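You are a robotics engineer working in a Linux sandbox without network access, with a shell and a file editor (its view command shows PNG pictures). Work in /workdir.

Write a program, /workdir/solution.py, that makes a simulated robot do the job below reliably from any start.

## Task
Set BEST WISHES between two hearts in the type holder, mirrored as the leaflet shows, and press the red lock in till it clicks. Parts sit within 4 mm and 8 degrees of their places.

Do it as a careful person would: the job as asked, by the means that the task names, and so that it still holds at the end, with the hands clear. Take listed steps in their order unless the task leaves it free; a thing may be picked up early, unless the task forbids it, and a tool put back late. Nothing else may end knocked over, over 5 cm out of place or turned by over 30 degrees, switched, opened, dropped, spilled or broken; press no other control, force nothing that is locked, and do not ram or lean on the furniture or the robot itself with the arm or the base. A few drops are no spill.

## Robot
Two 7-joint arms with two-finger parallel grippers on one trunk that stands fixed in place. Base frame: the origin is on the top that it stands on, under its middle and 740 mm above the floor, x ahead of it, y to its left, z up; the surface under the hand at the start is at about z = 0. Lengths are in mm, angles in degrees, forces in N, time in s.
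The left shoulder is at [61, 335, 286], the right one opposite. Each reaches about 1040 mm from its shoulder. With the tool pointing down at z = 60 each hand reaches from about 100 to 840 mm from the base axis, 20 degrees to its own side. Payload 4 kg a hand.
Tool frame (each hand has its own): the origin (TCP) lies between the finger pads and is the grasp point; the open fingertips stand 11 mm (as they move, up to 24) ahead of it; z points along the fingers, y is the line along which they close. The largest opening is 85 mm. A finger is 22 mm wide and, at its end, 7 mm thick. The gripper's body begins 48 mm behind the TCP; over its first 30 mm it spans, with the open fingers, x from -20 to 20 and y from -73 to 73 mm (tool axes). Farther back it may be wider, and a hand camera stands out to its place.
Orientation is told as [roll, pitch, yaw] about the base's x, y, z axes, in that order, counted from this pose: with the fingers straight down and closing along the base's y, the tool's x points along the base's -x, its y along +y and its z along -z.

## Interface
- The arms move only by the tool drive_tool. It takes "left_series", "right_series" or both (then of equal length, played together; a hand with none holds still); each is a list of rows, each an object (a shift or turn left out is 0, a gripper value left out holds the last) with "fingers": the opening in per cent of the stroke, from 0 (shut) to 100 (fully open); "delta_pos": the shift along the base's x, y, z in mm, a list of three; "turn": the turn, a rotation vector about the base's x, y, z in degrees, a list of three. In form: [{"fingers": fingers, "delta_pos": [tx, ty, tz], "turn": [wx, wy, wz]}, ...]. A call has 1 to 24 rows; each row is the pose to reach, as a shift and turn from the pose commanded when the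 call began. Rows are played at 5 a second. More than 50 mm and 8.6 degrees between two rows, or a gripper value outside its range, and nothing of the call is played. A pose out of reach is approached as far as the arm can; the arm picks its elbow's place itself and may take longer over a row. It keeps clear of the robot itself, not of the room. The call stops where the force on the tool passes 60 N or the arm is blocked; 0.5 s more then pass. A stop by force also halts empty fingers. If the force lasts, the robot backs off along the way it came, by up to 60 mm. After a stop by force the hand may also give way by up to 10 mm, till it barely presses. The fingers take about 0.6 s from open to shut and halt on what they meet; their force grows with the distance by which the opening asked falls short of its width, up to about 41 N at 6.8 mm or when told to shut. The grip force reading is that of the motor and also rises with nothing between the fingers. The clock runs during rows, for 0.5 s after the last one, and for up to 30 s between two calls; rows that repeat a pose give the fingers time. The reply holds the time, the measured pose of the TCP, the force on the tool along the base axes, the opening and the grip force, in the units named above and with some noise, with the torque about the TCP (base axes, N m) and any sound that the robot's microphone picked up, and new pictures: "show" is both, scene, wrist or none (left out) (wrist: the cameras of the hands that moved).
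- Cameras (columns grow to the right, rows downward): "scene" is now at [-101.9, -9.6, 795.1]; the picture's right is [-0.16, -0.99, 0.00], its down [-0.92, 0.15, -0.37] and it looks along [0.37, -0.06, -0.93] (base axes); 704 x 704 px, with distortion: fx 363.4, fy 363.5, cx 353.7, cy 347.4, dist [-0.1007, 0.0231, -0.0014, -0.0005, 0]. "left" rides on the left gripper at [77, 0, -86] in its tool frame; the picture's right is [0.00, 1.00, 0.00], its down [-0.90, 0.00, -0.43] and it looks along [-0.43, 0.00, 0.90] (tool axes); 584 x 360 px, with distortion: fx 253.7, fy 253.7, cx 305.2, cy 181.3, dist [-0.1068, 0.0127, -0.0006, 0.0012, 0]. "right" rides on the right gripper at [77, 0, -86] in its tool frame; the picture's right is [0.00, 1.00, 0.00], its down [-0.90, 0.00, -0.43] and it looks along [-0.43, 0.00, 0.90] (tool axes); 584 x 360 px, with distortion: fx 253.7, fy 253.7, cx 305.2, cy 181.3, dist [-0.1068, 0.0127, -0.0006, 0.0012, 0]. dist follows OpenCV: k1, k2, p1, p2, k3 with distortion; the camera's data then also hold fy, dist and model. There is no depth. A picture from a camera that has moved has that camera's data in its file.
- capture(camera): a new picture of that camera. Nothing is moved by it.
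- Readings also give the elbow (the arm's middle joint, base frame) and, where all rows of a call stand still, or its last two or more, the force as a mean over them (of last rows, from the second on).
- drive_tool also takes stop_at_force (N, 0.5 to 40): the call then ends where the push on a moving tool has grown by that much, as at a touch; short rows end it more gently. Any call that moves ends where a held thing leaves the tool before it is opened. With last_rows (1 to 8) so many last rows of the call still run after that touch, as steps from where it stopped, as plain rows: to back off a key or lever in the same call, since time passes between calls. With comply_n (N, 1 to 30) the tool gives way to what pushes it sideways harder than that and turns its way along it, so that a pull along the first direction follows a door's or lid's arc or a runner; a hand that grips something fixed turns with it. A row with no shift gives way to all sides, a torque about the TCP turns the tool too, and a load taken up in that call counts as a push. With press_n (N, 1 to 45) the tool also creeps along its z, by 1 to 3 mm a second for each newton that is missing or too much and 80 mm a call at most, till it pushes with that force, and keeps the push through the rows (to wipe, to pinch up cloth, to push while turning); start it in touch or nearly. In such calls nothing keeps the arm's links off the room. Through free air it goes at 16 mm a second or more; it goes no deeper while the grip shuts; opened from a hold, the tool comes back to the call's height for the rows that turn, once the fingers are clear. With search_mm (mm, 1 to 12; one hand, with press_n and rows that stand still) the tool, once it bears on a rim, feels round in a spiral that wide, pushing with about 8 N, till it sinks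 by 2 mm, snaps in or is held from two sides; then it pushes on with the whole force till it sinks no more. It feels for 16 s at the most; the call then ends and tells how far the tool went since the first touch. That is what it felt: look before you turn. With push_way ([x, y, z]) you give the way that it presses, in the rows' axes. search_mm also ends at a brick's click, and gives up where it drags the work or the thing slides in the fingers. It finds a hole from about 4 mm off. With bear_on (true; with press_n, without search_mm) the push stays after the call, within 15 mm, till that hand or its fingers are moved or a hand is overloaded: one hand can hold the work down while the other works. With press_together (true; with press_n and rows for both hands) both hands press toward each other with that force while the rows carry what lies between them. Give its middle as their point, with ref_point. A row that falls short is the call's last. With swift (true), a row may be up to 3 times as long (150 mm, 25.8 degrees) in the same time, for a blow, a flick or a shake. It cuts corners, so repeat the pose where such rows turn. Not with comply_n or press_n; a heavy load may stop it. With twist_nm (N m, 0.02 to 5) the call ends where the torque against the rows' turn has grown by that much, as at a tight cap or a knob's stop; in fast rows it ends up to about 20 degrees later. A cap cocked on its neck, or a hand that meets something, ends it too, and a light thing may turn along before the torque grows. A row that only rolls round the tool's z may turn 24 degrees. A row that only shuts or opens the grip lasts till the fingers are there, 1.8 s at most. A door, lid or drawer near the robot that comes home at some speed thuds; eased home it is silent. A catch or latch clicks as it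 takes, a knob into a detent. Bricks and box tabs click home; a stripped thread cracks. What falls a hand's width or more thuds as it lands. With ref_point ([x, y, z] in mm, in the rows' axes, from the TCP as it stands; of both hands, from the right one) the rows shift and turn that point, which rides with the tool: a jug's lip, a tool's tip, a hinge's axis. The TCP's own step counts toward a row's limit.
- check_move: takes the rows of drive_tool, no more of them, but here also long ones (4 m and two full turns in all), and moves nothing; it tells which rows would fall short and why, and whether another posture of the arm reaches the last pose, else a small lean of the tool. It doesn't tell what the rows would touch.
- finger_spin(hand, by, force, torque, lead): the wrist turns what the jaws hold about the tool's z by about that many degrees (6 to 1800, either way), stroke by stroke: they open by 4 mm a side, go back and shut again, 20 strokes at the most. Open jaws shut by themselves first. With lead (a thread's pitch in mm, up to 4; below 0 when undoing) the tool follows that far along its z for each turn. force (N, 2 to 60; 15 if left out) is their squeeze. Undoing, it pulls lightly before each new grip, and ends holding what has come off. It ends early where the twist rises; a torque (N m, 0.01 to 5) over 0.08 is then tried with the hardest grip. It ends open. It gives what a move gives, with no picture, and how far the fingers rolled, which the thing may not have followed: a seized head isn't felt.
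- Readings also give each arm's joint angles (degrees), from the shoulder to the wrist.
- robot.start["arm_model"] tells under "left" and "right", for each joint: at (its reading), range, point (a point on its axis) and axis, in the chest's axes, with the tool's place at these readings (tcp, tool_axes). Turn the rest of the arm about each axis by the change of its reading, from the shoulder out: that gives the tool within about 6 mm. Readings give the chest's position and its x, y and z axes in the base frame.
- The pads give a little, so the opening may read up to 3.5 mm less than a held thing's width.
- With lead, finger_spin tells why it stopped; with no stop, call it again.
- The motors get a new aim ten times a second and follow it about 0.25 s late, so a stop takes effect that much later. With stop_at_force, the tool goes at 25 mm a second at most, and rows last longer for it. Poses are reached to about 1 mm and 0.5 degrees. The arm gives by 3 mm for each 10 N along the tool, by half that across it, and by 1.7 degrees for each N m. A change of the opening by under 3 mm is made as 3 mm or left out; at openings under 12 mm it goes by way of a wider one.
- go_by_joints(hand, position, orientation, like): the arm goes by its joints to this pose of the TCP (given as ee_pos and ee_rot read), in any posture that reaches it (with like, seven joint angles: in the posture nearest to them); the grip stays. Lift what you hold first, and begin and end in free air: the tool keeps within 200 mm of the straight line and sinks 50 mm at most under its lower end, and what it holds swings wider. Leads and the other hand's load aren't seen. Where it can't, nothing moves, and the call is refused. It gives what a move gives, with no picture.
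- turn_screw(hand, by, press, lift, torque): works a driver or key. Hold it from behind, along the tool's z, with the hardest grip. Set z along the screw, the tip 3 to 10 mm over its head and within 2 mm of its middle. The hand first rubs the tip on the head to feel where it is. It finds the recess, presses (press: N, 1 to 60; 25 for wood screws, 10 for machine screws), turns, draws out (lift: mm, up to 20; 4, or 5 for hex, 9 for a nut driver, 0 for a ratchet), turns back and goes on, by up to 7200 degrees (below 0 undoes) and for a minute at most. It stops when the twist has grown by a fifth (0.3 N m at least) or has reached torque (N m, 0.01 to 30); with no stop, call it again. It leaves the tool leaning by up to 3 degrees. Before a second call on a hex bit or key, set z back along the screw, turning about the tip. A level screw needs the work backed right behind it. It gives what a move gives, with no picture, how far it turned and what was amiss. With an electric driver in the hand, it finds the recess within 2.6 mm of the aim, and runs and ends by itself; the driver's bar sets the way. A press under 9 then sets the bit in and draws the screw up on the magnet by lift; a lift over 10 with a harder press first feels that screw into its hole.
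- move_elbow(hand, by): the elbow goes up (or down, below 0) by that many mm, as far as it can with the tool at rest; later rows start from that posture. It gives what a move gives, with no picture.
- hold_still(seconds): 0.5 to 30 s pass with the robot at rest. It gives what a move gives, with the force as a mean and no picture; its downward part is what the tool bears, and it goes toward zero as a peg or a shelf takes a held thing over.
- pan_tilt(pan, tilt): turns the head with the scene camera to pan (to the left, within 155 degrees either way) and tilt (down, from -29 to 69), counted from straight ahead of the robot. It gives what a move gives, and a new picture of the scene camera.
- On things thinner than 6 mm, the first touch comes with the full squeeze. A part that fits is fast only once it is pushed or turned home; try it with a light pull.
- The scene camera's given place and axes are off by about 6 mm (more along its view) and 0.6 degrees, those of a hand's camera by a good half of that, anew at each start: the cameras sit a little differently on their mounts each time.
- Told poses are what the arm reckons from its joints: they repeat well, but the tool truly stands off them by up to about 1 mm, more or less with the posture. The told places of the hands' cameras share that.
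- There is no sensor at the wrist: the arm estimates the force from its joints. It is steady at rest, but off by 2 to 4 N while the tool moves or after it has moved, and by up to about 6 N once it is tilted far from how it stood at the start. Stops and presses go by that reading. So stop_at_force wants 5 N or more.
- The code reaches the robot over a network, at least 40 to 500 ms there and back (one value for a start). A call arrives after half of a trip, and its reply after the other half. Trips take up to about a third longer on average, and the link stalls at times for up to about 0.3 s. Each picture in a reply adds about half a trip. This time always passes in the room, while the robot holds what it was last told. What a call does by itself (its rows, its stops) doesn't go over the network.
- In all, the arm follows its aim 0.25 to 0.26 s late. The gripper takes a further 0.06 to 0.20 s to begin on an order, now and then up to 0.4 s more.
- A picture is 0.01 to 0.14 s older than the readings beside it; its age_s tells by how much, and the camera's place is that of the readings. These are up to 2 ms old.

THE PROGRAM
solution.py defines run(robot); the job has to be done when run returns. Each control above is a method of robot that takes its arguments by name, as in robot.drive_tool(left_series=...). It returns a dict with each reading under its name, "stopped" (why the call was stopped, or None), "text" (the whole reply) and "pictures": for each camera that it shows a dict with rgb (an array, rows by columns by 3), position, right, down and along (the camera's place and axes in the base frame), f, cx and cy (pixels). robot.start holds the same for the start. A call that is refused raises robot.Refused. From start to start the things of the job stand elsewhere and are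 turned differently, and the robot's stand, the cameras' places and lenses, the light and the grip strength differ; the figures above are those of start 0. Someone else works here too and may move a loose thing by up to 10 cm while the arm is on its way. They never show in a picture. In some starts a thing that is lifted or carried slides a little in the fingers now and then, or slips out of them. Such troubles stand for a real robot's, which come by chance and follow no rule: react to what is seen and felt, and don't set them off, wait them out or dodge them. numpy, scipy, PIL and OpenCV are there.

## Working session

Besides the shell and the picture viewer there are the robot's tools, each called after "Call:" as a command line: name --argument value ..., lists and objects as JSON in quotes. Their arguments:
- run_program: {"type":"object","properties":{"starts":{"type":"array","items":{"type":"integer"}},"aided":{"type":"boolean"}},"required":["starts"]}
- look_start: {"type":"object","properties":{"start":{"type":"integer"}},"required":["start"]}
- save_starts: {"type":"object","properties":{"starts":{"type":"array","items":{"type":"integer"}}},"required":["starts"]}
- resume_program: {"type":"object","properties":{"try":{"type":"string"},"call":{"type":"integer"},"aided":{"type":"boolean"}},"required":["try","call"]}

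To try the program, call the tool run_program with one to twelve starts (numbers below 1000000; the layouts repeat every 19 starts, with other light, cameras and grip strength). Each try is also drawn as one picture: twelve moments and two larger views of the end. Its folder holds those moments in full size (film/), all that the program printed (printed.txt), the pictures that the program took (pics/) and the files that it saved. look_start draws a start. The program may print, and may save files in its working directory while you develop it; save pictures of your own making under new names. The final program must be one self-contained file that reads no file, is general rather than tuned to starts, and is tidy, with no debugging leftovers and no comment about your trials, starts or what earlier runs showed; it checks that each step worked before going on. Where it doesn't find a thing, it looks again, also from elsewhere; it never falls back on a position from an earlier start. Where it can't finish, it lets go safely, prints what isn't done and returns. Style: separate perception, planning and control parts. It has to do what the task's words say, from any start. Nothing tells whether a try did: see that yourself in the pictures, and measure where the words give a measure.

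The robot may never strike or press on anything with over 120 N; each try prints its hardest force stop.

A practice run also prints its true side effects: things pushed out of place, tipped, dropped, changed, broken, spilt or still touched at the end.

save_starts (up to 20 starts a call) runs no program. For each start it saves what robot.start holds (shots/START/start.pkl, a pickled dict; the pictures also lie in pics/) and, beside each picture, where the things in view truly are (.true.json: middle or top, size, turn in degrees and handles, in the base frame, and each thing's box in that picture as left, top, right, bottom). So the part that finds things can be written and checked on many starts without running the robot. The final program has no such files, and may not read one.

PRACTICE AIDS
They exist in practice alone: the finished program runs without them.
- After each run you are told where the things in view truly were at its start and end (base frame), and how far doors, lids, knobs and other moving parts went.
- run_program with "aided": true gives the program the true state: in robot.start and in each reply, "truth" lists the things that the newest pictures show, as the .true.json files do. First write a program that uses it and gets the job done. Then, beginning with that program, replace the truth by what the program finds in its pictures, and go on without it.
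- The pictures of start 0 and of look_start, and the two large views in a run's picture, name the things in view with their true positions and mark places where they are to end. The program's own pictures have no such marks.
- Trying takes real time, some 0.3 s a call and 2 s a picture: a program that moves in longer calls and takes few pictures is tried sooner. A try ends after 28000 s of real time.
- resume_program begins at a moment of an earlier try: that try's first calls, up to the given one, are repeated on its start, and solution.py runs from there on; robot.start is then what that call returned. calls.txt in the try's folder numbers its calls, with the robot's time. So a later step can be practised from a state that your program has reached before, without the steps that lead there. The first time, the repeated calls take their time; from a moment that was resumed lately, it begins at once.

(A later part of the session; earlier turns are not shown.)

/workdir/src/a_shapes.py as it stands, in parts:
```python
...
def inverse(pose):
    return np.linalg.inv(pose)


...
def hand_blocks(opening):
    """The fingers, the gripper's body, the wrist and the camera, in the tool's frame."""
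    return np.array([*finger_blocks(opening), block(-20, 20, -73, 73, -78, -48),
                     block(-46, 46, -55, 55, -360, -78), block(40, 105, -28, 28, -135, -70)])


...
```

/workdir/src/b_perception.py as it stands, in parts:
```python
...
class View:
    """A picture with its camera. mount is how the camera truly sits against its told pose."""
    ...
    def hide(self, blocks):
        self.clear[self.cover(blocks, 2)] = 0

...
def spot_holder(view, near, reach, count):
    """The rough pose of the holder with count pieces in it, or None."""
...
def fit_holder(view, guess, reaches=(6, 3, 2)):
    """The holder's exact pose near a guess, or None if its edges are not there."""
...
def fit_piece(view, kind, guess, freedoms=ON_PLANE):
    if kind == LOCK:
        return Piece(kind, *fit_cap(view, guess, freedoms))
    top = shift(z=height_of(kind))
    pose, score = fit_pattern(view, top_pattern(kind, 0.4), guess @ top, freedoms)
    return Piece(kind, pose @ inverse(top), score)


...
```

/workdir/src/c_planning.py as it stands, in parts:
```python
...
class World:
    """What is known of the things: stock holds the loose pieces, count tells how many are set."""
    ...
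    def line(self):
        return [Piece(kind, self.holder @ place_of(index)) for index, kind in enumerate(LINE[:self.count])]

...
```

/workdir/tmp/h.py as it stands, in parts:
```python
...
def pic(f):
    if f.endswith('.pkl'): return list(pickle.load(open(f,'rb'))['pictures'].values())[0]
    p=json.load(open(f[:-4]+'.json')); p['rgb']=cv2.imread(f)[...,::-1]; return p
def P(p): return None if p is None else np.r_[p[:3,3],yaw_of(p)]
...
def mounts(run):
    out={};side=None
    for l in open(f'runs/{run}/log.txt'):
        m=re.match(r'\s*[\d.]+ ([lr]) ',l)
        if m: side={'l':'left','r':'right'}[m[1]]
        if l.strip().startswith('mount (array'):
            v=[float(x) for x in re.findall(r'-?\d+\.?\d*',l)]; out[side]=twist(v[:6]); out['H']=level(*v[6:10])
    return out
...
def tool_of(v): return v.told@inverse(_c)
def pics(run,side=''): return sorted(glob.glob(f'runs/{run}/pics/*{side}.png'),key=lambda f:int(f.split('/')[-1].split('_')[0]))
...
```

```bash
cd /workdir && cat src/d_control.py; cat src/z_dev.py; cat lg.sh; cat tmp/ed.py
```

```text
# ======================================================================================
# Control
# ======================================================================================

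ROWS_PER_CALL, ROW_SHIFT, ROW_TURN = 24, 49.0, 8.55
FREE_PACE, CARRY_PACE, NEAR_PACE, FEEL_PACE = 46.0, 25.0, 12.0, 4.5     # mm a row
LOOK_OPENING = 70.0
REST_POSTURE = [-29, 3, 0, 97, 0, 80, 100]                             # joint angles, with the elbow up
MOST_TROUBLES, MOST_SHIFTS = 25, 6


class Trouble(Exception):
    """A step did not work out."""


class Arm:
    """One arm with its gripper and its camera."""

    def __init__(self, robot, side, world):
        self.robot, self.side, self.world = robot, side, world
        chest = np.array(robot.start["chest position"])
        self.reach = Reach(side, chest + (*robot.start["arm_model"][side]["point"][0][:2], 0))
        self.rest = level(350, SIDES[side] * 490, 340, SIDES[side] * 110) @ POINT_DOWN
        self.mount = None       # how its camera truly sits, once that is known
        self.grip = None        # how it took the piece that it holds
        self.read(robot.start)
        self.aim, self.yaw = self.pose, yaw_of(self.pose)

    def read(self, reply):
        self.reply = reply
        self.pose = shift(*reply[self.side + "_ee_pos"])
        self.pose[:3, :3] = Rotation.from_euler("xyz", reply[self.side + "_ee_rot"], degrees=True).as_matrix()
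        self.pose = self.pose @ POINT_DOWN
        self.width = reply[self.side + "_width"]

    def rows(self, poses):
        """Poses as shifts and turns from the aim. The turns run on past half a turn."""
        rows, last = [], np.zeros(3)
        for pose in poses:
            short = turn_between(self.aim, pose)
            last = min((short + laps * unit(short) for laps in (0, -360, 360)),
                       key=lambda vector: np.linalg.norm(vector - last))
            rows.append({"delta_pos": (pose[:3, 3] - self.aim[:3, 3]).tolist(), "turn": last.tolist()})
        return rows

    def set_aim(self, pose):
        self.yaw += wrap(yaw_of(pose) - yaw_of(self.aim))
        self.aim = pose

    def follow(self, poses, opening=None, **options):
        """Play poses as rows. Tells whether all of them were played."""
        fingers = {} if opening is None else {"fingers": 100 * opening / STROKE_OF_JAWS}
        poses = in_steps(self.aim, poses, ROW_SHIFT)
        while poses:
            rows = self.rows(poses[:ROWS_PER_CALL])
            fitting = next((i for i in range(1, len(rows))
                            if math.dist(rows[i - 1]["turn"], rows[i]["turn"]) > ROW_TURN), len(rows))
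            part, poses = poses[:fitting], poses[fitting:]
            series = [{**row, **fingers} for row in rows[:fitting]]
            self.read(self.robot.drive_tool(**{self.side + "_series": series}, **options))
            stopped = self.reply["stopped"] or "out of reach" in self.reply["text"]
            if stopped:
                reached = int(np.argmin([distance(p, self.pose) + angle(p, self.pose) for p in part]))
                part = part[:reached] + [self.pose]
            for pose in part:
                self.set_aim(pose)
            if self.grip and ("left the tool" in self.reply["text"] or self.width < self.grip.span - 4):
                self.grip = None
                raise Trouble(f"a piece slipped out of the {self.side} hand")
            if stopped:
                return False
        return True

    def arrive(self, way, opening):
        """Follow a way through free air and come to rest at its end."""
        end = way[-1]
        if not self.follow(way + [end] * 2, opening) or distance(self.pose, end) > 4 or angle(self.pose, end) > 2.5:
            self.set_aim(self.pose)
            raise Trouble(f"the {self.side} hand did not get where it was sent")
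        self.aim = shift(*0.2 * (self.pose[:3, 3] - self.aim[:3, 3])) @ self.aim

    def move(self, pose, opening=None):
        """Go a short way, straight."""
        self.arrive(eased_way(self.aim, pose, wrap(yaw_of(pose) - self.yaw), NEAR_PACE), opening)

    def way_to(self, start, yaw, end):
        return self.reach.route(start, yaw, end, self.world.tall_blocks(), CARRY_PACE if self.grip else FREE_PACE)

    def travel(self, pose, opening=None):
        """Go a long way, over all that lies on the table."""
        self.arrive(self.way_to(self.aim, self.yaw, pose), opening)

    def can_travel(self, *poses):
        """Ask the robot whether the arm gets through these poses, one after the other."""
        way, start, yaw = [], self.aim, self.yaw
        for end in poses:
            leg = self.way_to(start, yaw, end)
            way += leg[::-math.ceil(len(leg) / (ROWS_PER_CALL // len(poses)))][::-1]
            start, yaw = end, self.reach.unwound_yaw(end)
        try:
            reply = self.robot.check_move(**{self.side + "_series": self.rows(way)})
        except self.robot.Refused:
            return False
        return "every row is in reach" in reply["text"]

    def feel_to(self, pose, force):
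        """Go slowly toward a pose. Tells whether the way was free."""
        return self.follow(eased_way(self.aim, pose, 0, FEEL_PACE) + [pose], stop_at_force=force)

    def rise(self):
        """Go straight up till the fingers, and what they hold, are over all pieces."""
        lowest = min(apply(self.aim @ pad, CUBE)[:, 2].min() for pad in finger_blocks(round(self.width))[:2])
        lack = CLEAR_Z + (14 if self.grip else 6) - lowest
        if lack > 1:
            self.move(shift(z=lack) @ self.aim)

    def set_jaws(self, opening):
        self.follow([self.aim] * 4, opening)

    def take(self, grip):
        """From above a piece, go down around it and shut the fingers."""
        if not self.feel_to(grip.tool, 9):
            raise Trouble("the fingers met something on their way down")
        self.set_jaws(0)
        if abs(self.width - grip.span) > 2.8:
            self.set_jaws(grip.opening)
            raise Trouble(f"the fingers shut to {self.width:.1f} mm instead of {grip.span:.1f}")
        self.grip = grip

    def release(self):
        self.grip = None
        self.set_jaws(self.width + 9)
        self.rise()

    def put_down(self, tool):
        """Carry the piece to where the tool is to be, lower it till it rests, and let it go."""
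        self.travel(shift(z=CLEAR_Z) @ tool)
        if self.feel_to(shift(z=6) @ tool, 9):
            self.follow(in_steps(self.aim, [shift(z=-3) @ tool], 1.2), stop_at_force=6)
        self.release()

    def let_go(self):
        """Put back what the hand holds, and get clear."""
        self.rise()
        if self.grip:
            self.put_down(self.grip.tool)

    def unwind(self):
        """Rise over everything, and go to the resting place by the joints."""
        if self.aim[2, 3] < self.rest[2, 3] - 5:
            self.move(shift(z=self.rest[2, 3] - self.aim[2, 3]) @ self.aim)
        self.read(self.robot.go_by_joints(hand=self.side, position=self.rest[:3, 3].tolist(),
                                          orientation=[0, 0, yaw_of(self.rest)], like=REST_POSTURE))
        self.aim, self.yaw = self.pose, yaw_of(self.pose)

    def go_to_rest(self):
        if distance(self.aim, self.rest) > 10:
            self.travel(self.rest, LOOK_OPENING)
        if np.abs(np.subtract(self.reply[self.side + "_joint angles"], REST_POSTURE)).max() > 30:
            self.unwind()

    def look(self):
        view = View(self.robot.capture(camera=self.side)["pictures"][self.side], self.mount)
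        view.hide(self.pose @ hand_blocks(round(self.width))[:7])
        return view


class Body:
    """The two arms. One works at a time, while the other rests out of its way."""

    def __init__(self, robot, world):
        self.arms = [Arm(robot, side, world) for side in SIDES]
        self.reaches = [arm.reach for arm in self.arms]
        self.world, self.busy = world, self.arms[0]
        world.posts = [POST_BLOCK] + [shift(*reach.shoulder[:2]) @ POST_BLOCK for reach in self.reaches]

    def use(self, reach):
        self.busy = self.arms[self.reaches.index(reach)]
        for arm in self.arms:
            if arm is not self.busy:
                arm.go_to_rest()
        return self.busy

    def go_to_rest(self):
        for arm in self.arms:
            arm.go_to_rest()

    def look_from(self, poses, reaches=None):
        """A view from the first of these poses that an arm gets to, or None."""
        reaches = reaches or sorted(self.reaches, key=lambda reach: reach is not self.busy.reach)
        for reach, wanted in itertools.product(reaches, poses):
            pose = reach.eased_out(wanted)
            if (reach.strain(pose) < 1 and distance(pose, wanted) < 0.25 * pose[2, 3]
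                    and gap_between(pose @ hand_blocks(LOOK_OPENING), self.world.tall_blocks()) > 15
                    and self.use(reach).can_travel(pose)):
                self.busy.travel(pose, LOOK_OPENING)
                return self.busy.look()
        return None


class Surveyor:
    """Moves the cameras about to bring what is known of the world up to date."""

    def __init__(self, robot, body, world):
        self.robot, self.body, self.world = robot, body, world

    def take_stock(self, hint):
        """Find everything anew. Pieces that are not in the cases are first looked for at hint."""
        self.find_furniture()
        for arm in self.body.arms:
            if arm.mount is None:
                self.calibrate(arm)
        if self.world.count:
            self.check_line()
        self.world.stock = []
        for index in range(len(self.world.cases)):
            self.survey_case(index)

    def wide_views(self):
        self.body.go_to_rest()
        yield View(self.robot.capture(camera="scene")["pictures"]["scene"])
        for pan in (20, -20, 0):
            yield View(self.robot.pan_tilt(pan=pan, tilt=62)["pictures"]["scene"])
        for y in (200, 0, -200):
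            view = self.body.look_from([level(300, y, 300, yaw) @ POINT_DOWN for yaw in (180, 90, -90)])
            if view:
                yield view

    def find_furniture(self):
        """Find the holder, the cases and the leaflet roughly."""
        holder, cases = None, []
        for view in self.wide_views():
            if self.world.leaflet is None:
                self.world.leaflet = spot_leaflet(view, (500, 0), 650)
            if holder is None:
                holder = spot_holder(view, (350, 0), 550, self.world.count)
            cases += [case for case in spot_cases(view, (350, 0), 700)
                      if all(distance(case, other) > 130 for other in cases)]
            if holder is not None and len(cases) >= 2 and self.world.leaflet is not None:
                break
        if holder is None:
            raise Trouble("the type holder is nowhere to be seen")
        self.world.holder, self.world.cases = holder, cases

    def calibrate(self, arm):
        poses = sorted(calibration_views(self.world.holder),
                       key=lambda pose: abs(arm.reach.unwound_yaw(pose)))
        views = [view for pose in poses if (view := self.body.look_from(
            [pose @ turn(z=off) for off in (0, 25, -25, 45, -45)], [arm.reach]))]
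        guess = spot_holder(max(views, key=lambda view: view.pose[2, 3]),
                            self.world.holder[:2, 3], 260, self.world.count) if len(views) > 2 else None
        fit = guess is not None and fit_mount(views, guess)
        if not fit:
            raise Trouble(f"the {arm.side} camera's views of the holder do not agree")
        arm.mount, self.world.holder = fit

    def check_line(self):
        """Look at the holder from above. The line counts as far as its pieces stand in place."""
        world = self.world
        view = self.body.look_from(overviews(world.holder[:3, 3], yaw_of(world.holder) + np.array([90, -90, 45, -45])))
        guess = view and spot_holder(view, world.holder[:2, 3], 260, world.count)
        if guess is None:
            raise Trouble("the holder is not where it was")
        world.holder = guess
        self.confirm_holder(view)
        while world.count and not stands_in_place(view, world.line()[-1]):
            world.count -= 1
        return view

    def confirm_holder(self, view, held=()):
        view.hide([piece.body for piece in (*self.world.line(), *held)])
        holder = fit_holder(view, self.world.holder)
        if holder is None:
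            raise Trouble("the holder is not where it was")
        self.world.holder = holder

    def survey_case(self, index):
        """Take a case's upright pieces into the stock, where two views agree on them."""
        case = self.world.cases[index]
        reaches = sorted(self.body.reaches, key=lambda reach: np.linalg.norm(reach.shoulder - case[:3, 3]))
        yaws = yaw_of(case) + np.array([-90, 90, -45, -135, 0, 180])
        views = [self.body.look_from(overviews(apply(case, (x, 0, 0)), yaws), reaches) for x in (45, -45)]
        found = all(views) and spot_cases(views[0], case[:2, 3], 180, 1.5, yaw_of(case) + np.arange(-7, 8))
        if not found:
            raise Trouble("a type case is not where it was")
        self.world.cases[index] = case = found[0]
        for piece in find_pieces(views[0], list(WIDTH), apply(case, (0, 0, FELT_Z)), 125):
            again = fit_piece(views[1], piece.kind, piece.pose)
            if again.score >= SURE and distance(again.pose, piece.pose) < 1.5:
                self.world.stock.append(squared_to(case, piece))


class Compositor:
    """Does the job, piece by piece, and takes stock again whenever a step goes wrong."""

    def __init__(self, robot):
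        self.world = World()
        self.body = Body(robot, self.world)
        self.surveyor = Surveyor(robot, self.body, self.world)
        self.locked = False

    def pick(self, arm, piece, grip):
        """Take a piece and lift it. Gives its pose in the tool's frame."""
        arm.travel(grip.above, grip.opening)
        self.world.stock.remove(piece)
        held = inverse(grip.tool) @ piece.pose
        if piece.upright:
            seen = fit_piece(arm.look(), piece.kind, piece.pose)
            if seen.score < LIKELY or distance(seen.pose, piece.pose) > 4:
                raise Trouble(f"the {piece.kind} is not where it was")
            grip = replace(grip, tool=seen.pose @ inverse(held))
        arm.take(grip)
        held[:3, 3] = (inverse(arm.pose) @ grip.tool @ held)[:3, 3] * (1, 0, 1)
        if piece.upright:
            seen = fit_piece(arm.look(), piece.kind, arm.pose @ held)
            if seen.score >= LIKELY and distance(seen.pose, arm.pose @ held) < 2:
                held[:3, 3] = (inverse(arm.pose) @ seen.pose)[:3, 3]
        arm.move(grip.above)
        return held

    def set_piece(self, arm, piece, grip, entry):
        def tool_for(pose):
            return self.world.holder @ pose @ inverse(held)

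        def confirm_holder():
            self.surveyor.confirm_holder(arm.look(), [Piece(piece.kind, arm.pose @ held)])

        held = self.pick(arm, piece, grip)
        arm.travel(tool_for(entry.high))
        confirm_holder()
        if distance(arm.aim, tool_for(entry.high)) > 1:
            arm.move(tool_for(entry.high))
        if not arm.feel_to(tool_for(entry.low), 9):
            raise Trouble(f"the {piece.kind} met something over its place")
        confirm_holder()
        arm.follow([tool_for(pose) for pose in entry.to_rim()], stop_at_force=7)
        slid = arm.pose[2, 3] - tool_for(entry.on_rim)[2, 3]
        if not -2.5 < slid < 7:
            raise Trouble(f"the {piece.kind} did not find the slot's rim")
        held = shift(z=slid) @ held
        arm.follow([tool_for(pose) for pose in entry.from_rim()], stop_at_force=14)
        if distance(arm.pose, tool_for(entry.place)) > 2.5:
            raise Trouble(f"the {piece.kind} did not go down to its place")
        arm.release()
        self.world.count += 1
        if not stands_in_place(arm.look(), self.world.line()[-1]):
            raise Trouble(f"the {piece.kind} is not seen in its place")

    def try_to_set(self, piece):
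        for _, reach, grip, side in ways_to_set(self.body.reaches, self.world, piece):
            entry = Entry(self.world.count, side)
            hold = inverse(piece.pose) @ grip.tool
            arm = self.body.use(reach)
            if arm.can_travel(grip.tool, *(self.world.holder @ pose @ hold for pose in (entry.on_rim, entry.place))):
                self.set_piece(arm, piece, grip, entry)
                return True
        return False

    def try_to_shift(self, piece, home=None):
        for reach, grip, goal in itertools.islice(ways_to_shift(self.body.reaches, self.world, piece, home), 40):
            arm = self.body.use(reach)
            if arm.can_travel(grip.tool, goal @ inverse(piece.pose) @ grip.tool):
                held = self.pick(arm, piece, grip)
                arm.put_down(goal @ inverse(held))
                self.world.stock.append(Piece(piece.kind, goal))
                return True
        return False

    def set_next(self):
        kind = LINE[self.world.count]
        for _ in range(MOST_SHIFTS):
            pieces = [piece for piece in self.world.stock if piece.kind == kind]
            if not pieces:
                raise Trouble(f"no {kind} is to be seen")
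            if any(self.try_to_set(piece) for piece in pieces):
                return
            if not any(self.try_to_shift(piece) for piece in pieces):
                break
        raise Trouble(f"no hand gets at the {kind}")

    def press_lock(self):
        arm = self.body.busy
        top = self.world.line()[-1].pose @ shift(z=LOCK_HEIGHT + TIP_AHEAD)
        top = level(*top[:3, 3], yaw_of(arm.aim)) @ POINT_DOWN
        arm.move(shift(z=15) @ top)
        arm.set_jaws(0)
        arm.follow(in_steps(arm.aim, [shift(z=-4) @ top], 1.5), stop_at_force=6)
        for force in (10, 20, 30, 45):
            arm.follow([arm.aim] * 8, press_n=force)
            arm.set_aim(arm.pose)
        arm.rise()
        self.locked = True

    def work(self):
        hint = None
        for arm in self.body.arms:
            arm.unwind()
        for _ in range(MOST_TROUBLES):
            try:
                self.body.busy.let_go()
                self.surveyor.take_stock(hint)
                while self.world.count < len(LINE):
                    self.set_next()
                self.press_lock()
                self.surveyor.check_line()
                self.body.go_to_rest()
                return
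            except Trouble as trouble:
                print(f"Looking again: {trouble}.")
                hint = self.body.busy.pose[:3, 3]


def run(robot):
    Compositor(robot).work()


# ---- dev logging (not part of the final file)
import sys, traceback
np.set_printoptions(precision=2, suppress=True, linewidth=200)
_log = open("log.txt", "w")
_J = [None]; _truth = [None]
def L(*a): print(*a, file=_log, flush=True)
def _P(p): return None if p is None else np.r_[p[:3, 3], yaw_of(p)]
def _who():
    f = sys._getframe(2); n = []
    while f and len(n) < 3:
        if f.f_code.co_name not in ("w", "<lambda>", "<listcomp>", "<genexpr>"): n.append(f.f_code.co_name)
        f = f.f_back
    return "<".join(n)
def _wrap(owner, name, after):
    g = owner[name] if isinstance(owner, dict) else getattr(owner, name)
    def w(*a, **k):
        r = g(*a, **k); after(r, *a, **k); return r
    if isinstance(owner, dict): owner[name] = w
    else: setattr(owner, name, w)
_STD = ("time", "left_", "right_", "chest", "head", "left joints", "right joints")
def _f(r, arm, poses, opening=None, **o):
    extra = [l for l in arm.reply["text"].split("\n") if not l.startswith(_STD)]
    L(f"{arm.reply['time']:6.1f}", arm.side[0], _who(), len(poses), _P(arm.pose), "err", arm.pose[:3, 3] - poses[-1][:3, 3], "F", np.array(arm.reply[arm.side+"_contact_force"]), "w", arm.width,
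      "j", np.round(arm.reply[arm.side + "_joint angles"]).astype(int), o or "", extra or "")
_wrap(Arm, "follow", _f)
_wrap(Compositor, "__init__", lambda r, j, robot: _J.__setitem__(0, j))
_wrap(globals(), "fit_holder", lambda r, v, g, *a, **k: L("   holder", _P(r), None if r is None else _P(inverse(g) @ r)))
_wrap(globals(), "fit_mount", lambda r, v, g: L("   mount", r and (r[0][:3, 3], turn_between(np.eye(4), r[0]), _P(r[1]))))
_wrap(globals(), "spot_holder", lambda r, *a: L("   spot", _P(r)))
_wrap(globals(), "find_pieces", lambda r, *a: L("   found", [(p.kind, _P(p.pose).round(0).tolist(), round(float(p.score), 3)) for p in r]))
def _fp(r, v, kind, g, *a, **k):
    who = _who()
    if "find_" not in who:
        d = inverse(g) @ r.pose
        L("   piece", who.split("<")[0], kind, round(r.score, 3), "d", d[:3, 3], turn_between(np.eye(4), d), "inH", _P(inverse(_J[0].world.holder) @ r.pose))
_wrap(globals(), "fit_piece", _fp)
def _ti(self, *a): L("TROUBLE", _J[0].world.count, *a); print(f"[{_J[0].world.count} t={_J[0].body.busy.reply['time']:.0f}]", end=" ")
_wrap(Arm, "can_travel", lambda r, arm, *p: r or L("   CANNOT", arm.side, _who(), [(_P(x).round(), round(arm.reach.strain(x), 2)) for x in p], _chk[0][:300]))
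_wrap(Arm, "look", lambda r, arm: L("   look", arm.side, _who(), _n[0]))
_chk = [""]; _n = [0]
MOST_TROUBLES = 5
Trouble.__init__ = _ti
_run = run
def run(robot):
    _wrap(robot, "check_move", lambda r, **k: _chk.__setitem__(0, r["text"]))
    _wrap(robot, "capture", lambda r, **k: _n.__setitem__(0, _n[0] + 1))
    try: _run(robot)
    except Exception: traceback.print_exc(file=sys.stdout, limit=-3)
    T = robot.capture(camera="scene").get("truth")
    if T:
        H = [t for t in T if t["name"] == "type holder"][0]
        H = level(*H["centre"][:2], 0, H["yaw"]) @ shift(y=-38)
        for t in T: L("truth", t["name"], _P(inverse(H) @ level(*t["centre"], t["yaw"])), t["tilt"], t["foot_top_z"])
# usage: lg.sh run pattern [tail]
grep -v ^truth /workdir/runs/$1/log.txt | sed 's/  */ /g; s/\[ /[/g; s/ \]/]/g' | grep -E "$2" | tail -${3:-20} | cut -c1-${4:-260}
def sub(f,*pairs):
    f={'a':'a_shapes','b':'b_perception','c':'c_planning','d':'d_control','z':'z_dev'}.get(f,f)
    if '/' not in f: f='/workdir/src/'+f+'.py'
    s=open(f).read()
    for a,b in pairs:
        if isinstance(a,tuple):
            i=s.index(a[0]); j=s.index(a[1],i) if a[1] else len(s); s=s[:i]+b+s[j:]
        else:
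            assert a in s,(f,a)
            s=s.replace(a,b)
    open(f,'w').write(s)
```

```bash
cd /workdir && cat tmp/h.py; cat tmp/t4.py; cat tmp/t3.py; cat tmp/x_drop.py; cat tmp/last.py; ls runs tmp
```

```text
import sys,glob,json,pickle,time,re
import numpy as np
np.set_printoptions(precision=2,suppress=True,linewidth=170)
exec(''.join(open(f).read() for f in sorted(glob.glob('/workdir/src/[a-d]_*.py'))))
def pic(f):
    if f.endswith('.pkl'): return list(pickle.load(open(f,'rb'))['pictures'].values())[0]
    p=json.load(open(f[:-4]+'.json')); p['rgb']=cv2.imread(f)[...,::-1]; return p
def P(p): return None if p is None else np.r_[p[:3,3],yaw_of(p)]
def grid(I,n):
    I=list(I)+[I[0]*0]*(-len(I)%n); return np.vstack([np.hstack(I[i:i+n]) for i in range(0,len(I),n)])
def save(f,a): cv2.imwrite(f,np.clip(a,0,255).astype('u1')[...,::-1])
def mounts(run):
    out={};side=None
    for l in open(f'runs/{run}/log.txt'):
        m=re.match(r'\s*[\d.]+ ([lr]) ',l)
        if m: side={'l':'left','r':'right'}[m[1]]
        if l.strip().startswith('mount (array'):
            v=[float(x) for x in re.findall(r'-?\d+\.?\d*',l)]; out[side]=twist(v[:6]); out['H']=level(*v[6:10])
    return out
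_c=np.eye(4); _c[:3,:3]=np.array([[0,1,0],[-.9028,0,-.43],[-.43,0,.9028]]).T; _c[:3,3]=76.8,0,-85.5
def tool_of(v): return v.told@inverse(_c)
def pics(run,side=''): return sorted(glob.glob(f'runs/{run}/pics/*{side}.png'),key=lambda f:int(f.split('/')[-1].split('_')[0]))
def drop_files(): return sorted(glob.glob('/workdir/runs/*/D*.pkl'))
def load_drop(f):
    d=pickle.load(open(f,'rb')); V=[]
    for p,m,tool,w in d['shots']:
        v=View(p,m); v.hide(tool@hand_blocks(round(w))[:7]); V.append(v)
    w=World([POST_BLOCK,shift(60,330)@POST_BLOCK,shift(60,-330)@POST_BLOCK],d['holder'],d['leaflet'],d['cases'],[Piece(*s) for s in d['stock']],d['count'])
    return d,V,w
def crop(v,pt,img=None,r=40,s=2.5):
    c=v.project(pt); M=np.array([[-s,0,s*(c[0]+r)],[0,-s,s*(c[1]+r)]])
    return cv2.warpAffine(v.rgb if img is None else img,M,(int(2*r*s),)*2,flags=cv2.INTER_CUBIC),M
from h import *
F=drop_files(); I=[]; extra={}
sel=[int(a) for a in sys.argv[2:]] or range(len(F)); show=[int(a) for a in sys.argv[1].split(',') if a]
try: cache=pickle.load(open('tmp/fits.pkl','rb'))
except Exception: cache={}
N={HEART:'heart type',SPACE:'word space',LOCK:'spring lock'}
name=lambda k:N.get(k,f'letter {k.lower()} type')
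for i in sel:
    d,V,w=load_drop(F[i]); t=d['t']; run=F[i].split('/')[-2]
    # known others: from truth where upright, else earlier fits
    st=[]
    for u in d['truth']:
        k=[k for k in WIDTH if name(k)==u['name']]
        if not k or np.linalg.norm(np.subtract(u['centre'],t['centre']))<3: continue
        if u['tilt']<3: st.append(Piece(k[0],level(*u['centre'][:2],u['foot_top_z'][0],u['yaw'])))
        else: st+=[Piece(kk,p) for f,(kk,p) in cache.items() if run in f and np.linalg.norm(Piece(kk,p).body[:3,3]-u['centre'])<4][:1]
    w.stock=st+[p for p in w.stock if all(distance(p.pose,q.pose)>15 for q in st) and np.linalg.norm(p.body[:3,3]-t['centre'])>15]
    K=w.coloured_blocks(); t0=time.time()
    sp=[s for s in odd_spots(V[0],K) if np.linalg.norm(s[:2]-d['hint'][:2])<200]; ds=sorted(round(np.linalg.norm(s[:2]-t['centre'][:2])) for s in sp)
    near=min(sp,key=lambda s:np.linalg.norm(s[:2]-t['centre'][:2])) if ds and ds[0]<25 else np.r_[t['centre'][:2],15]
    E=[BoxEvidence(v,K) for v in V[1:]]
    f,p=fit_fallen(E,d['kind'],near); cache[F[i]]=(p.kind,p.pose)
    e=p.body[:3,3]-t['centre']; tilt=np.degrees(np.arccos(p.pose[2,2])); off=np.degrees(np.arccos(abs(p.pose[2,:3]).max()))
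    bad=np.abs(e).max()>1.7 or abs(tilt-t['tilt'])>5
    print(i,d['kind'][:5],len(E),ds,'err',e.round(1),'tilt',round(tilt),t['tilt'],'off',round(off,1),'s',round(p.score,2),round(time.time()-t0,1),'BAD'*int(bad))
    if i in show or (bad and not show):
        for v in (V[1:]*4)[:4]:
            a,M=crop(v,t['centre'],r=36); a=255*np.clip(a/255,0,1)**0.75
            c=v.project(apply(p.pose@shift(z=10)@parts_of(p.kind)[0][0],CUBE))@M[:,:2].T+M[:,2]
            for m,n in itertools.combinations(range(8),2):
                if np.abs(CUBE[m]-CUBE[n]).sum()==2: cv2.line(a,tuple(c[m].astype(int)),tuple(c[n].astype(int)),(255,0,0) if CUBE[m,2]+CUBE[n,2]==2 else (0,255,255),1)
            I.append(a)
pickle.dump(cache,open('tmp/fits.pkl','wb'))
if I: save('tmp/a.png',grid(I[:48],8))
# dry planning on all layouts
from h import *
N={'heart type':HEART,'word space':SPACE,'spring lock':LOCK}
def kind_of(n): return N.get(n) or (n.split()[1].upper() if n.startswith('letter') else None)
def world_of(i):
    T=list({str(t['centre']):t for c in ('scene','left','right') for t in json.load(open(f'shots/{i}/pics/000_{c}.true.json'))['things']}.values())
    d=pickle.load(open(f'shots/{i}/start.pkl','rb')); v=View(d['pictures']['scene'])
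    w=World(); R=[Reach(s,np.array([60,330*g,286.])) for s,g in SIDES.items()]
    w.posts=[POST_BLOCK]+[shift(*r.shoulder[:2])@POST_BLOCK for r in R]
    w.holder=spot_holder(v,(350,0),550); w.cases=spot_cases(v,(350,0),700); w.leaflet=spot_leaflet(v,(500,0),650)
    w.stock=[Piece(kind_of(t['name']),level(*t['centre'][:2],6,t['yaw'])) for t in T if kind_of(t['name'])]
    return w,R
if __name__=='__main__':
  for i in map(int,sys.argv[1:]):
    w,R=world_of(i); t0=time.time(); out=[len(w.free_spots())]
    for k in LINE:
        ps=[p for p in w.stock if p.kind==k]
        if not ps: out.append('?'); w.count+=1; continue
        ws=[(ways_to_set(R,w,p),p) for p in ps]; ws=[x for x in ws if x[0]]
        if ws: x,p=ws[0]; out.append('%s%d'%('LR'[R.index(x[0][1])],x[0][0]*100)+('' if x[0][2].opening==36 else '/%d'%x[0][2].opening))
        else:
            p=ps[0]; x=next(ways_to_shift(R,w,p),None)
            out.append('FAIL' if x is None else '[%s %d %s]'%('LR'[R.index(x[0])],np.degrees(np.arccos(-x[1].tool[2,2])),x[2][:2,3].round()))
        w.stock.remove(p); w.count+=1
    print(i,*out,round(time.time()-t0,1))
import pickle
def run(robot):
    rng=np.random.default_rng(int(abs(robot.start['pictures']['scene']['position'][0])*1000))
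    job=Compositor(robot); w=job.world; body=job.body; shots=[]
    _wrap(robot,'capture',lambda r,**k: shots.append((r['pictures'][k['camera']],body.busy.mount,body.busy.pose,body.busy.width)))
    def stock():
        for _ in range(3):
            try: body.busy.let_go(); return job.surveyor.take_stock(None)
            except Trouble as t: print(t)
    for a in body.arms: a.unwind()
    stock()
    for _ in range(2):
        try: job.set_next()
        except Trouble as t: print(t); stock()
    N={HEART:'heart type',SPACE:'word space',LOCK:'spring lock'}
    order=sorted(w.stock,key=lambda p:rng.random()-0.5*(p.kind in(SPACE,LOCK,'I'))); n=0
    for piece in order:
        if n>=10: break
        try:
            ways=ways_to_set(body.reaches,w,piece)
            if not ways: continue
            _,reach,grip,side=ways[0]; arm=body.use(reach)
            held=job.pick(arm,piece,grip)
            u=rng.random(); d=w.holder[:3,3]-piece.pose[:3,3]; d[2]=0
            off=np.r_[rng.uniform(-55,55,2),0] if u<0.55 else unit(d)*rng.uniform(40,110) if u<0.85 else d+np.r_[rng.uniform(-25,25,2),0]
            for k in range(8):
                end=shift(*off)@shift(z=5)@arm.aim@shift(z=22)@turn(x=rng.choice([0,0,0,35,-35]),y=rng.uniform(-25,55))@shift(z=-22)
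                if reach.strain(end)<1 and arm.can_travel(end): break
            else: end=arm.aim
            way=arm.way_to(arm.aim,arm.yaw,end); arm.follow(way); arm.grip=None
            arm.follow([shift(*unit(off)*s)@end for s in (12,28,40,40,40)],50)
        except Trouble as t:
            print(t); arm.grip=None; arm.set_jaws(50)
        try:
            arm.rise(); T=arm.reply['truth']
            t=min((t for t in T if t['name']==N.get(piece.kind,f'letter {piece.kind.lower()} type')),key=lambda t:np.linalg.norm(arm.pose[:2,3]-t['centre'][:2])+1000*any(np.linalg.norm(p.pose[:2,3]-t['centre'][:2])<3 for p in w.stock+w.line()),default=None)
            hint=arm.pose[:3,3]; shots.clear()
            body.look_from(overviews(hint,arm.yaw+np.arange(0,360,45)))
            if t is None: print('not in truth',piece.kind); continue
            p=np.array(t['centre'])+np.r_[rng.normal(0,3,2),0]; y0=arm.reach.slack_yaw(arm.aim)
            for y in (-135,-45,45,135): body.look_from(side_views(p,y0+y),[arm.reach])
            pickle.dump(dict(shots=list(shots),kind=piece.kind,t=t,truth=arm.reply['truth'],holder=w.holder,cases=w.cases,leaflet=w.leaflet,count=w.count,stock=[(q.kind,q.pose) for q in w.stock],hint=hint),open(f'D{n}.pkl','wb')); n+=1
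            print(piece.kind[:5],len(shots)-1,t['tilt'],t['foot_top_z'],end=' | ')
        except Trouble as t: print(t)
from h import *
# usage: last.py cols scale run:n,n ...   (n = running number of the capture, from 1; below 0 from the end)
I=[]
for a in sys.argv[3:]:
    r,i=a.split(':'); fs=[f for f in pics(r) if not f.split('/')[-1].startswith('000')]
    for j in map(int,i.split(',')):
        f=fs[j if j<0 else j-1]
        a=cv2.imread(f)[...,::-1]; a=a[::-1,::-1] if 'scene' not in f else a[120:480,60:644]
        I.append(cv2.resize(a.copy(),None,fx=float(sys.argv[2]),fy=float(sys.argv[2]),interpolation=cv2.INTER_CUBIC))
save('tmp/a.png',grid(I,int(sys.argv[1])))
runs:
002_start1
003_start0
004_start16
005_start16
006_start16
007_start1
008_start10
008_start16
009_start10
009_start11
009_start13
009_start15
009_start16
009_start7
010_start0
010_start10
010_start16
011_start12
011_start18
011_start2
011_start3
011_start5
011_start8
012_start15
012_start8

tmp:
a.png
b.png
c.py
ed.py
fit.py
fits.pkl
gfit.py
h.py
l5.png
l6.png
last.py
lfit.py
m0.png
m1.png
mont.py
q1.py
q2.py
q3.py
q4.py
q5.py
q6.py
t1.py
t1b.py
t2.py
t3.py
t4.py
v.py
x16.npy
x_drop.py
x_post.py
x_slip.py
```

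View /workdir/start0/pics/000_scene.png

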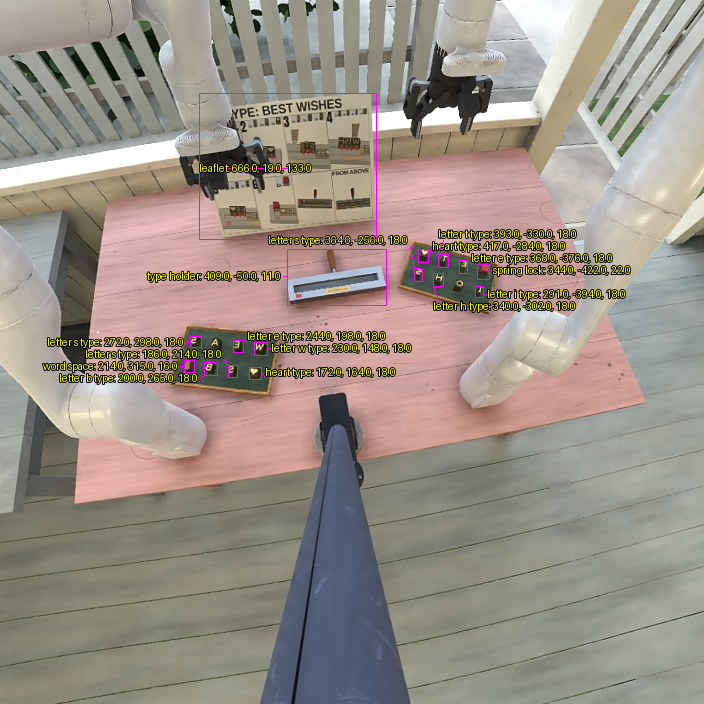

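```bash
cd /workdir && for r in runs/009_* runs/010_* runs/011_*; do for s in l r; do echo -n "$r $s: "; grep -E "^ *[0-9.]+ $s set_jaws<take" $r/log.txt | sed -E 's/.* w ([0-9.]+) .*/\1/' | tr '\n' ' '; echo; done; done; sh lg.sh 010_start10 '.' 22 240; ls runs/010_start10/pics | tail -4; cat > tmp/t5.py <<'E'
from h import *
for run in ('010_start10',):
    M=mounts(run); fs=pics(run)
    for f in fs[-4:]:
        side=f[:-4].split('_')[-1]; v=View(pic(f),M.get(side))
        if side!='scene': v.hide(tool_of(v)@hand_blocks(70)[:7])
        g=spot_holder(v,(350,0),550,14); print(f,P(g),P(tool_of(v)))
        if g is None or side=='scene': continue
        w=World(holder=g,count=14); v.hide([p.body for p in w.line()]); w.holder=fit_holder(v,g); print(P(w.holder))
        if w.holder is None: continue
        for p in w.line():
            s=fit_piece(v,p.kind,p.pose); print(p.kind,round(s.score,2),P(inverse(p.pose)@s.pose))
E
python3 tmp/t5.py
```

```text
runs/009_start10 l: 
runs/009_start10 r: 
runs/009_start11 l: 
runs/009_start11 r: 
runs/009_start13 l: 
runs/009_start13 r: 
runs/009_start15 l: 
runs/009_start15 r: 
runs/009_start16 l: 
runs/009_start16 r: 
runs/009_start7 l: 
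runs/009_start7 r: 
runs/010_start0 l: 20.8 
runs/010_start0 r: 20.8 20.8 20.8 20.8 20.8 21.2 20.8 21.2 20.8 20.8 
runs/010_start10 l: 20.9 20.9 
runs/010_start10 r: 20.9 20.9 20.9 20.9 20.9 21.2 20.9 20.9 20.9 20.9 20.9 20.9 
runs/010_start16 l: 20.8 20.8 20.8 21.1 21.1 20.8 21.1 
runs/010_start16 r: 20.8 20.8 20.8 20.8 
runs/011_start12 l: 21.3 
runs/011_start12 r: 20.7 20.7 20.7 20.7 20.7 21.3 20.7 20.7 
runs/011_start18 l: 20.8 20.8 20.8 20.8 20.8 20.8 20.8 20.8 20.8 20.8 
runs/011_start18 r: 20.8 
runs/011_start2 l: 
runs/011_start2 r: 
runs/011_start3 l: 21.2 20.8 21.2 20.8 
runs/011_start3 r: 20.8 20.8 20.8 20.8 20.8 20.8 
runs/011_start5 l: 
runs/011_start5 r: 
runs/011_start8 l: 
runs/011_start8 r: 
 627.5 r arrive<travel<look_from 9 [300.1 0.2 298.5 179.9] err [0.1 0.2 -1.5] F [-0.1 0.9 1.2] w 70.5 j [19 21 -49 90 16 76 -70] 
 look right look_from<wide_views<find_furniture 86
 spot None
 634.6 r arrive<travel<look_from 9 [299.2 -200. 298.6 179.8] err [-0.8 0. -1.4] F [0.4 2.8 -0.3] w 70.5 j [-16 -4 -41 111 -2 72 -24] 
 look right look_from<wide_views<find_furniture 87
 spot None
TROUBLE 14 the type holder is nowhere to be seen
 642.9 r arrive<travel<go_to_rest 15 [350. -490.1 178.7 -110.2] err [0. -0.1 -1.3] F [0.5 1.4 1.] w 70.5 j [-45 14 -19 118 6 49 93] 
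 spot None
 spot None
 spot None
 spot None
 669.2 r arrive<travel<look_from 25 [299.3 200.3 299.2 179.9] err [-0.7 0.3 -0.8] F [-0.2 -0.5 1.2] w 70.5 j [65 39 -1 51 0 90 -66] 
 look right look_from<wide_views<find_furniture 89
 spot None
 676.3 r arrive<travel<look_from 9 [299.9 0.2 299.3 179.9] err [-0.1 0.2 -0.7] F [-0.1 0.6 0.7] w 70.5 j [54 14 0 91 0 74 -54] 
 look right look_from<wide_views<find_furniture 90
 spot None
 683.4 r arrive<travel<look_from 9 [299.6 -200.5 299.5 179.9] err [-0.4 -0.5 -0.5] F [0.6 2.3 0.8] w 70.5 j [37 -4 8 112 1 72 -29] 
 look right look_from<wide_views<find_furniture 91
 spot None
TROUBLE 14 the type holder is nowhere to be seen
391_right.json
391_right.png
392_scene.json
392_scene.png
runs/010_start10/pics/385_right.png [360.98  67.39   0.   147.  ] [299.39 200.67 299.2  179.88]
[361.    70.05   0.   146.6 ]
heart 0.97 [-0.05  0.28  0.    2.3 ]
B 0.77 [-0.01 -0.13  0.   -1.49]
E 0.78 [ 0.16 -0.09  0.   -0.97]
S 0.84 [ 0.19 -0.14  0.    1.71]
T 0.92 [ 0.44 -0.1   0.    0.54]
word space 0.8 [ 0.87 -0.92  0.   -3.79]
W 0.91 [ 0.63 -0.12  0.   -0.21]
I 0.91 [ 0.29 -0.12  0.   -2.07]
S 0.84 [ 0.48 -0.16  0.    0.07]
H 0.92 [ 0.59 -0.17  0.    0.88]
E 0.8 [ 0.8  -0.23  0.   -2.89]
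S 0.86 [ 0.42 -0.17  0.    0.61]
heart 0.98 [ 0.61 -0.03  0.   -0.58]
lock 0.89 [ 0.03 -0.99  0.   -2.74]
runs/010_start10/pics/388_right.png None [299.77   0.52 299.14 179.88]
runs/010_start10/pics/391_right.png [360.24  70.85   0.   147.  ] [ 299.54 -199.69  299.36  179.86]
[360.73  68.99   0.   146.6 ]
heart 0.95 [-0.17 -0.09  0.    3.47]
B 0.64 [-0.26 -0.19  0.   -4.49]
E 0.69 [ 0.2  -0.26  0.   -6.18]
S 0.73 [ 0.41 -0.29  0.    1.18]
T 0.91 [ 0.42 -0.09  0.   -0.78]
word space 0.72 [-0.25  2.14  0.    3.45]
W 0.78 [ 0.94 -0.52  0.    1.76]
I 0.84 [ 0.52 -0.76  0.   -2.6 ]
S 0.69 [ 0.34 -0.59  0.   -0.71]
H 0.86 [ 0.91 -0.28  0.    1.59]
E 0.73 [ 1.25 -0.35  0.   -3.2 ]
S 0.8 [ 0.88 -0.38  0.    0.78]
heart 0.97 [ 0.99 -0.46  0.   -0.83]
lock 0.94 [-0.9   0.62  0.   -3.12]
runs/010_start10/pics/392_scene.png [370.1   58.49   0.   147.  ] [ -69.9     0.13  689.29 -179.91]
```

```bash
cd /workdir && grep -n "check_line" runs/010_start10/log.txt | grep look; cat > tmp/t5.py <<'E'
from h import *
for run in ('010_start10','010_start0','010_start16'):
    M=mounts(run); fs=[f for f in pics(run) if '/000' not in f]
    for l in open(f'runs/{run}/log.txt'):
        if not(l.startswith('   look') and 'check_line' in l): continue
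        f=fs[int(l.split()[-1])-1]
        side=f[:-4].split('_')[-1]; v=View(pic(f),M.get(side))
        v.hide(tool_of(v)@hand_blocks(70)[:7])
        g=spot_holder(v,tool_of(v)[:2,3],260,14 if '10'==run[-2:] else 8); print(f,P(g),P(tool_of(v)))
        if g is None or side=='scene': continue
        w=World(holder=g,count=14); v.hide([p.body for p in w.line()]); w.holder=fit_holder(v,g); print(P(w.holder))
        if w.holder is None: continue
        for p in w.line():
            s=fit_piece(v,p.kind,p.pose); print(p.kind[:2],round(s.score,2),P(inverse(p.pose)@s.pose)[[0,1,3]].round(1),end='; ')
        print()
E
python3 tmp/t5.py
```

```text
runs/010_start0/pics/173_scene.png None [ -75.49   30.72  689.17 -160.01]
runs/010_start0/pics/316_scene.png None [-75.48 -30.62 689.27 160.04]
runs/010_start0/pics/329_right.png [372.91 -50.53   0.   -90.  ] [402.91 -53.03 124.67  -0.19]
[371.25 -50.94   0.   -89.85]
he 0.98 [-0.   0.2  1. ]; B 0.95 [ 0.2  0.4 -0.1]; E 0.95 [0.3 0.  0.1]; S 0.96 [ 0.4 -0.2  0.7]; T 0.97 [ 0.5  0.3 -0.4]; wo 0.89 [ 0.7 -1.4 -1.1]; W 0.95 [ 0.1 -0.1 -0.8]; I 0.95 [ 0.2  0.1 -0. ]; S 0.94 [ 0.4 -0.2 -0.4]; H 0.97 [ 0.4 -0.2  0.3]; E 0.95 [ 0.4 -0.2 -0.4]; S 0.25 [-1.  -0.5  0.5]; he 0.63 [-0.1  1.2  2.1]; lo 0.5 [ 0.  0. -0.]; 
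runs/010_start0/pics/335_scene.png None [-70.09  -0.14 689.28 179.89]
```

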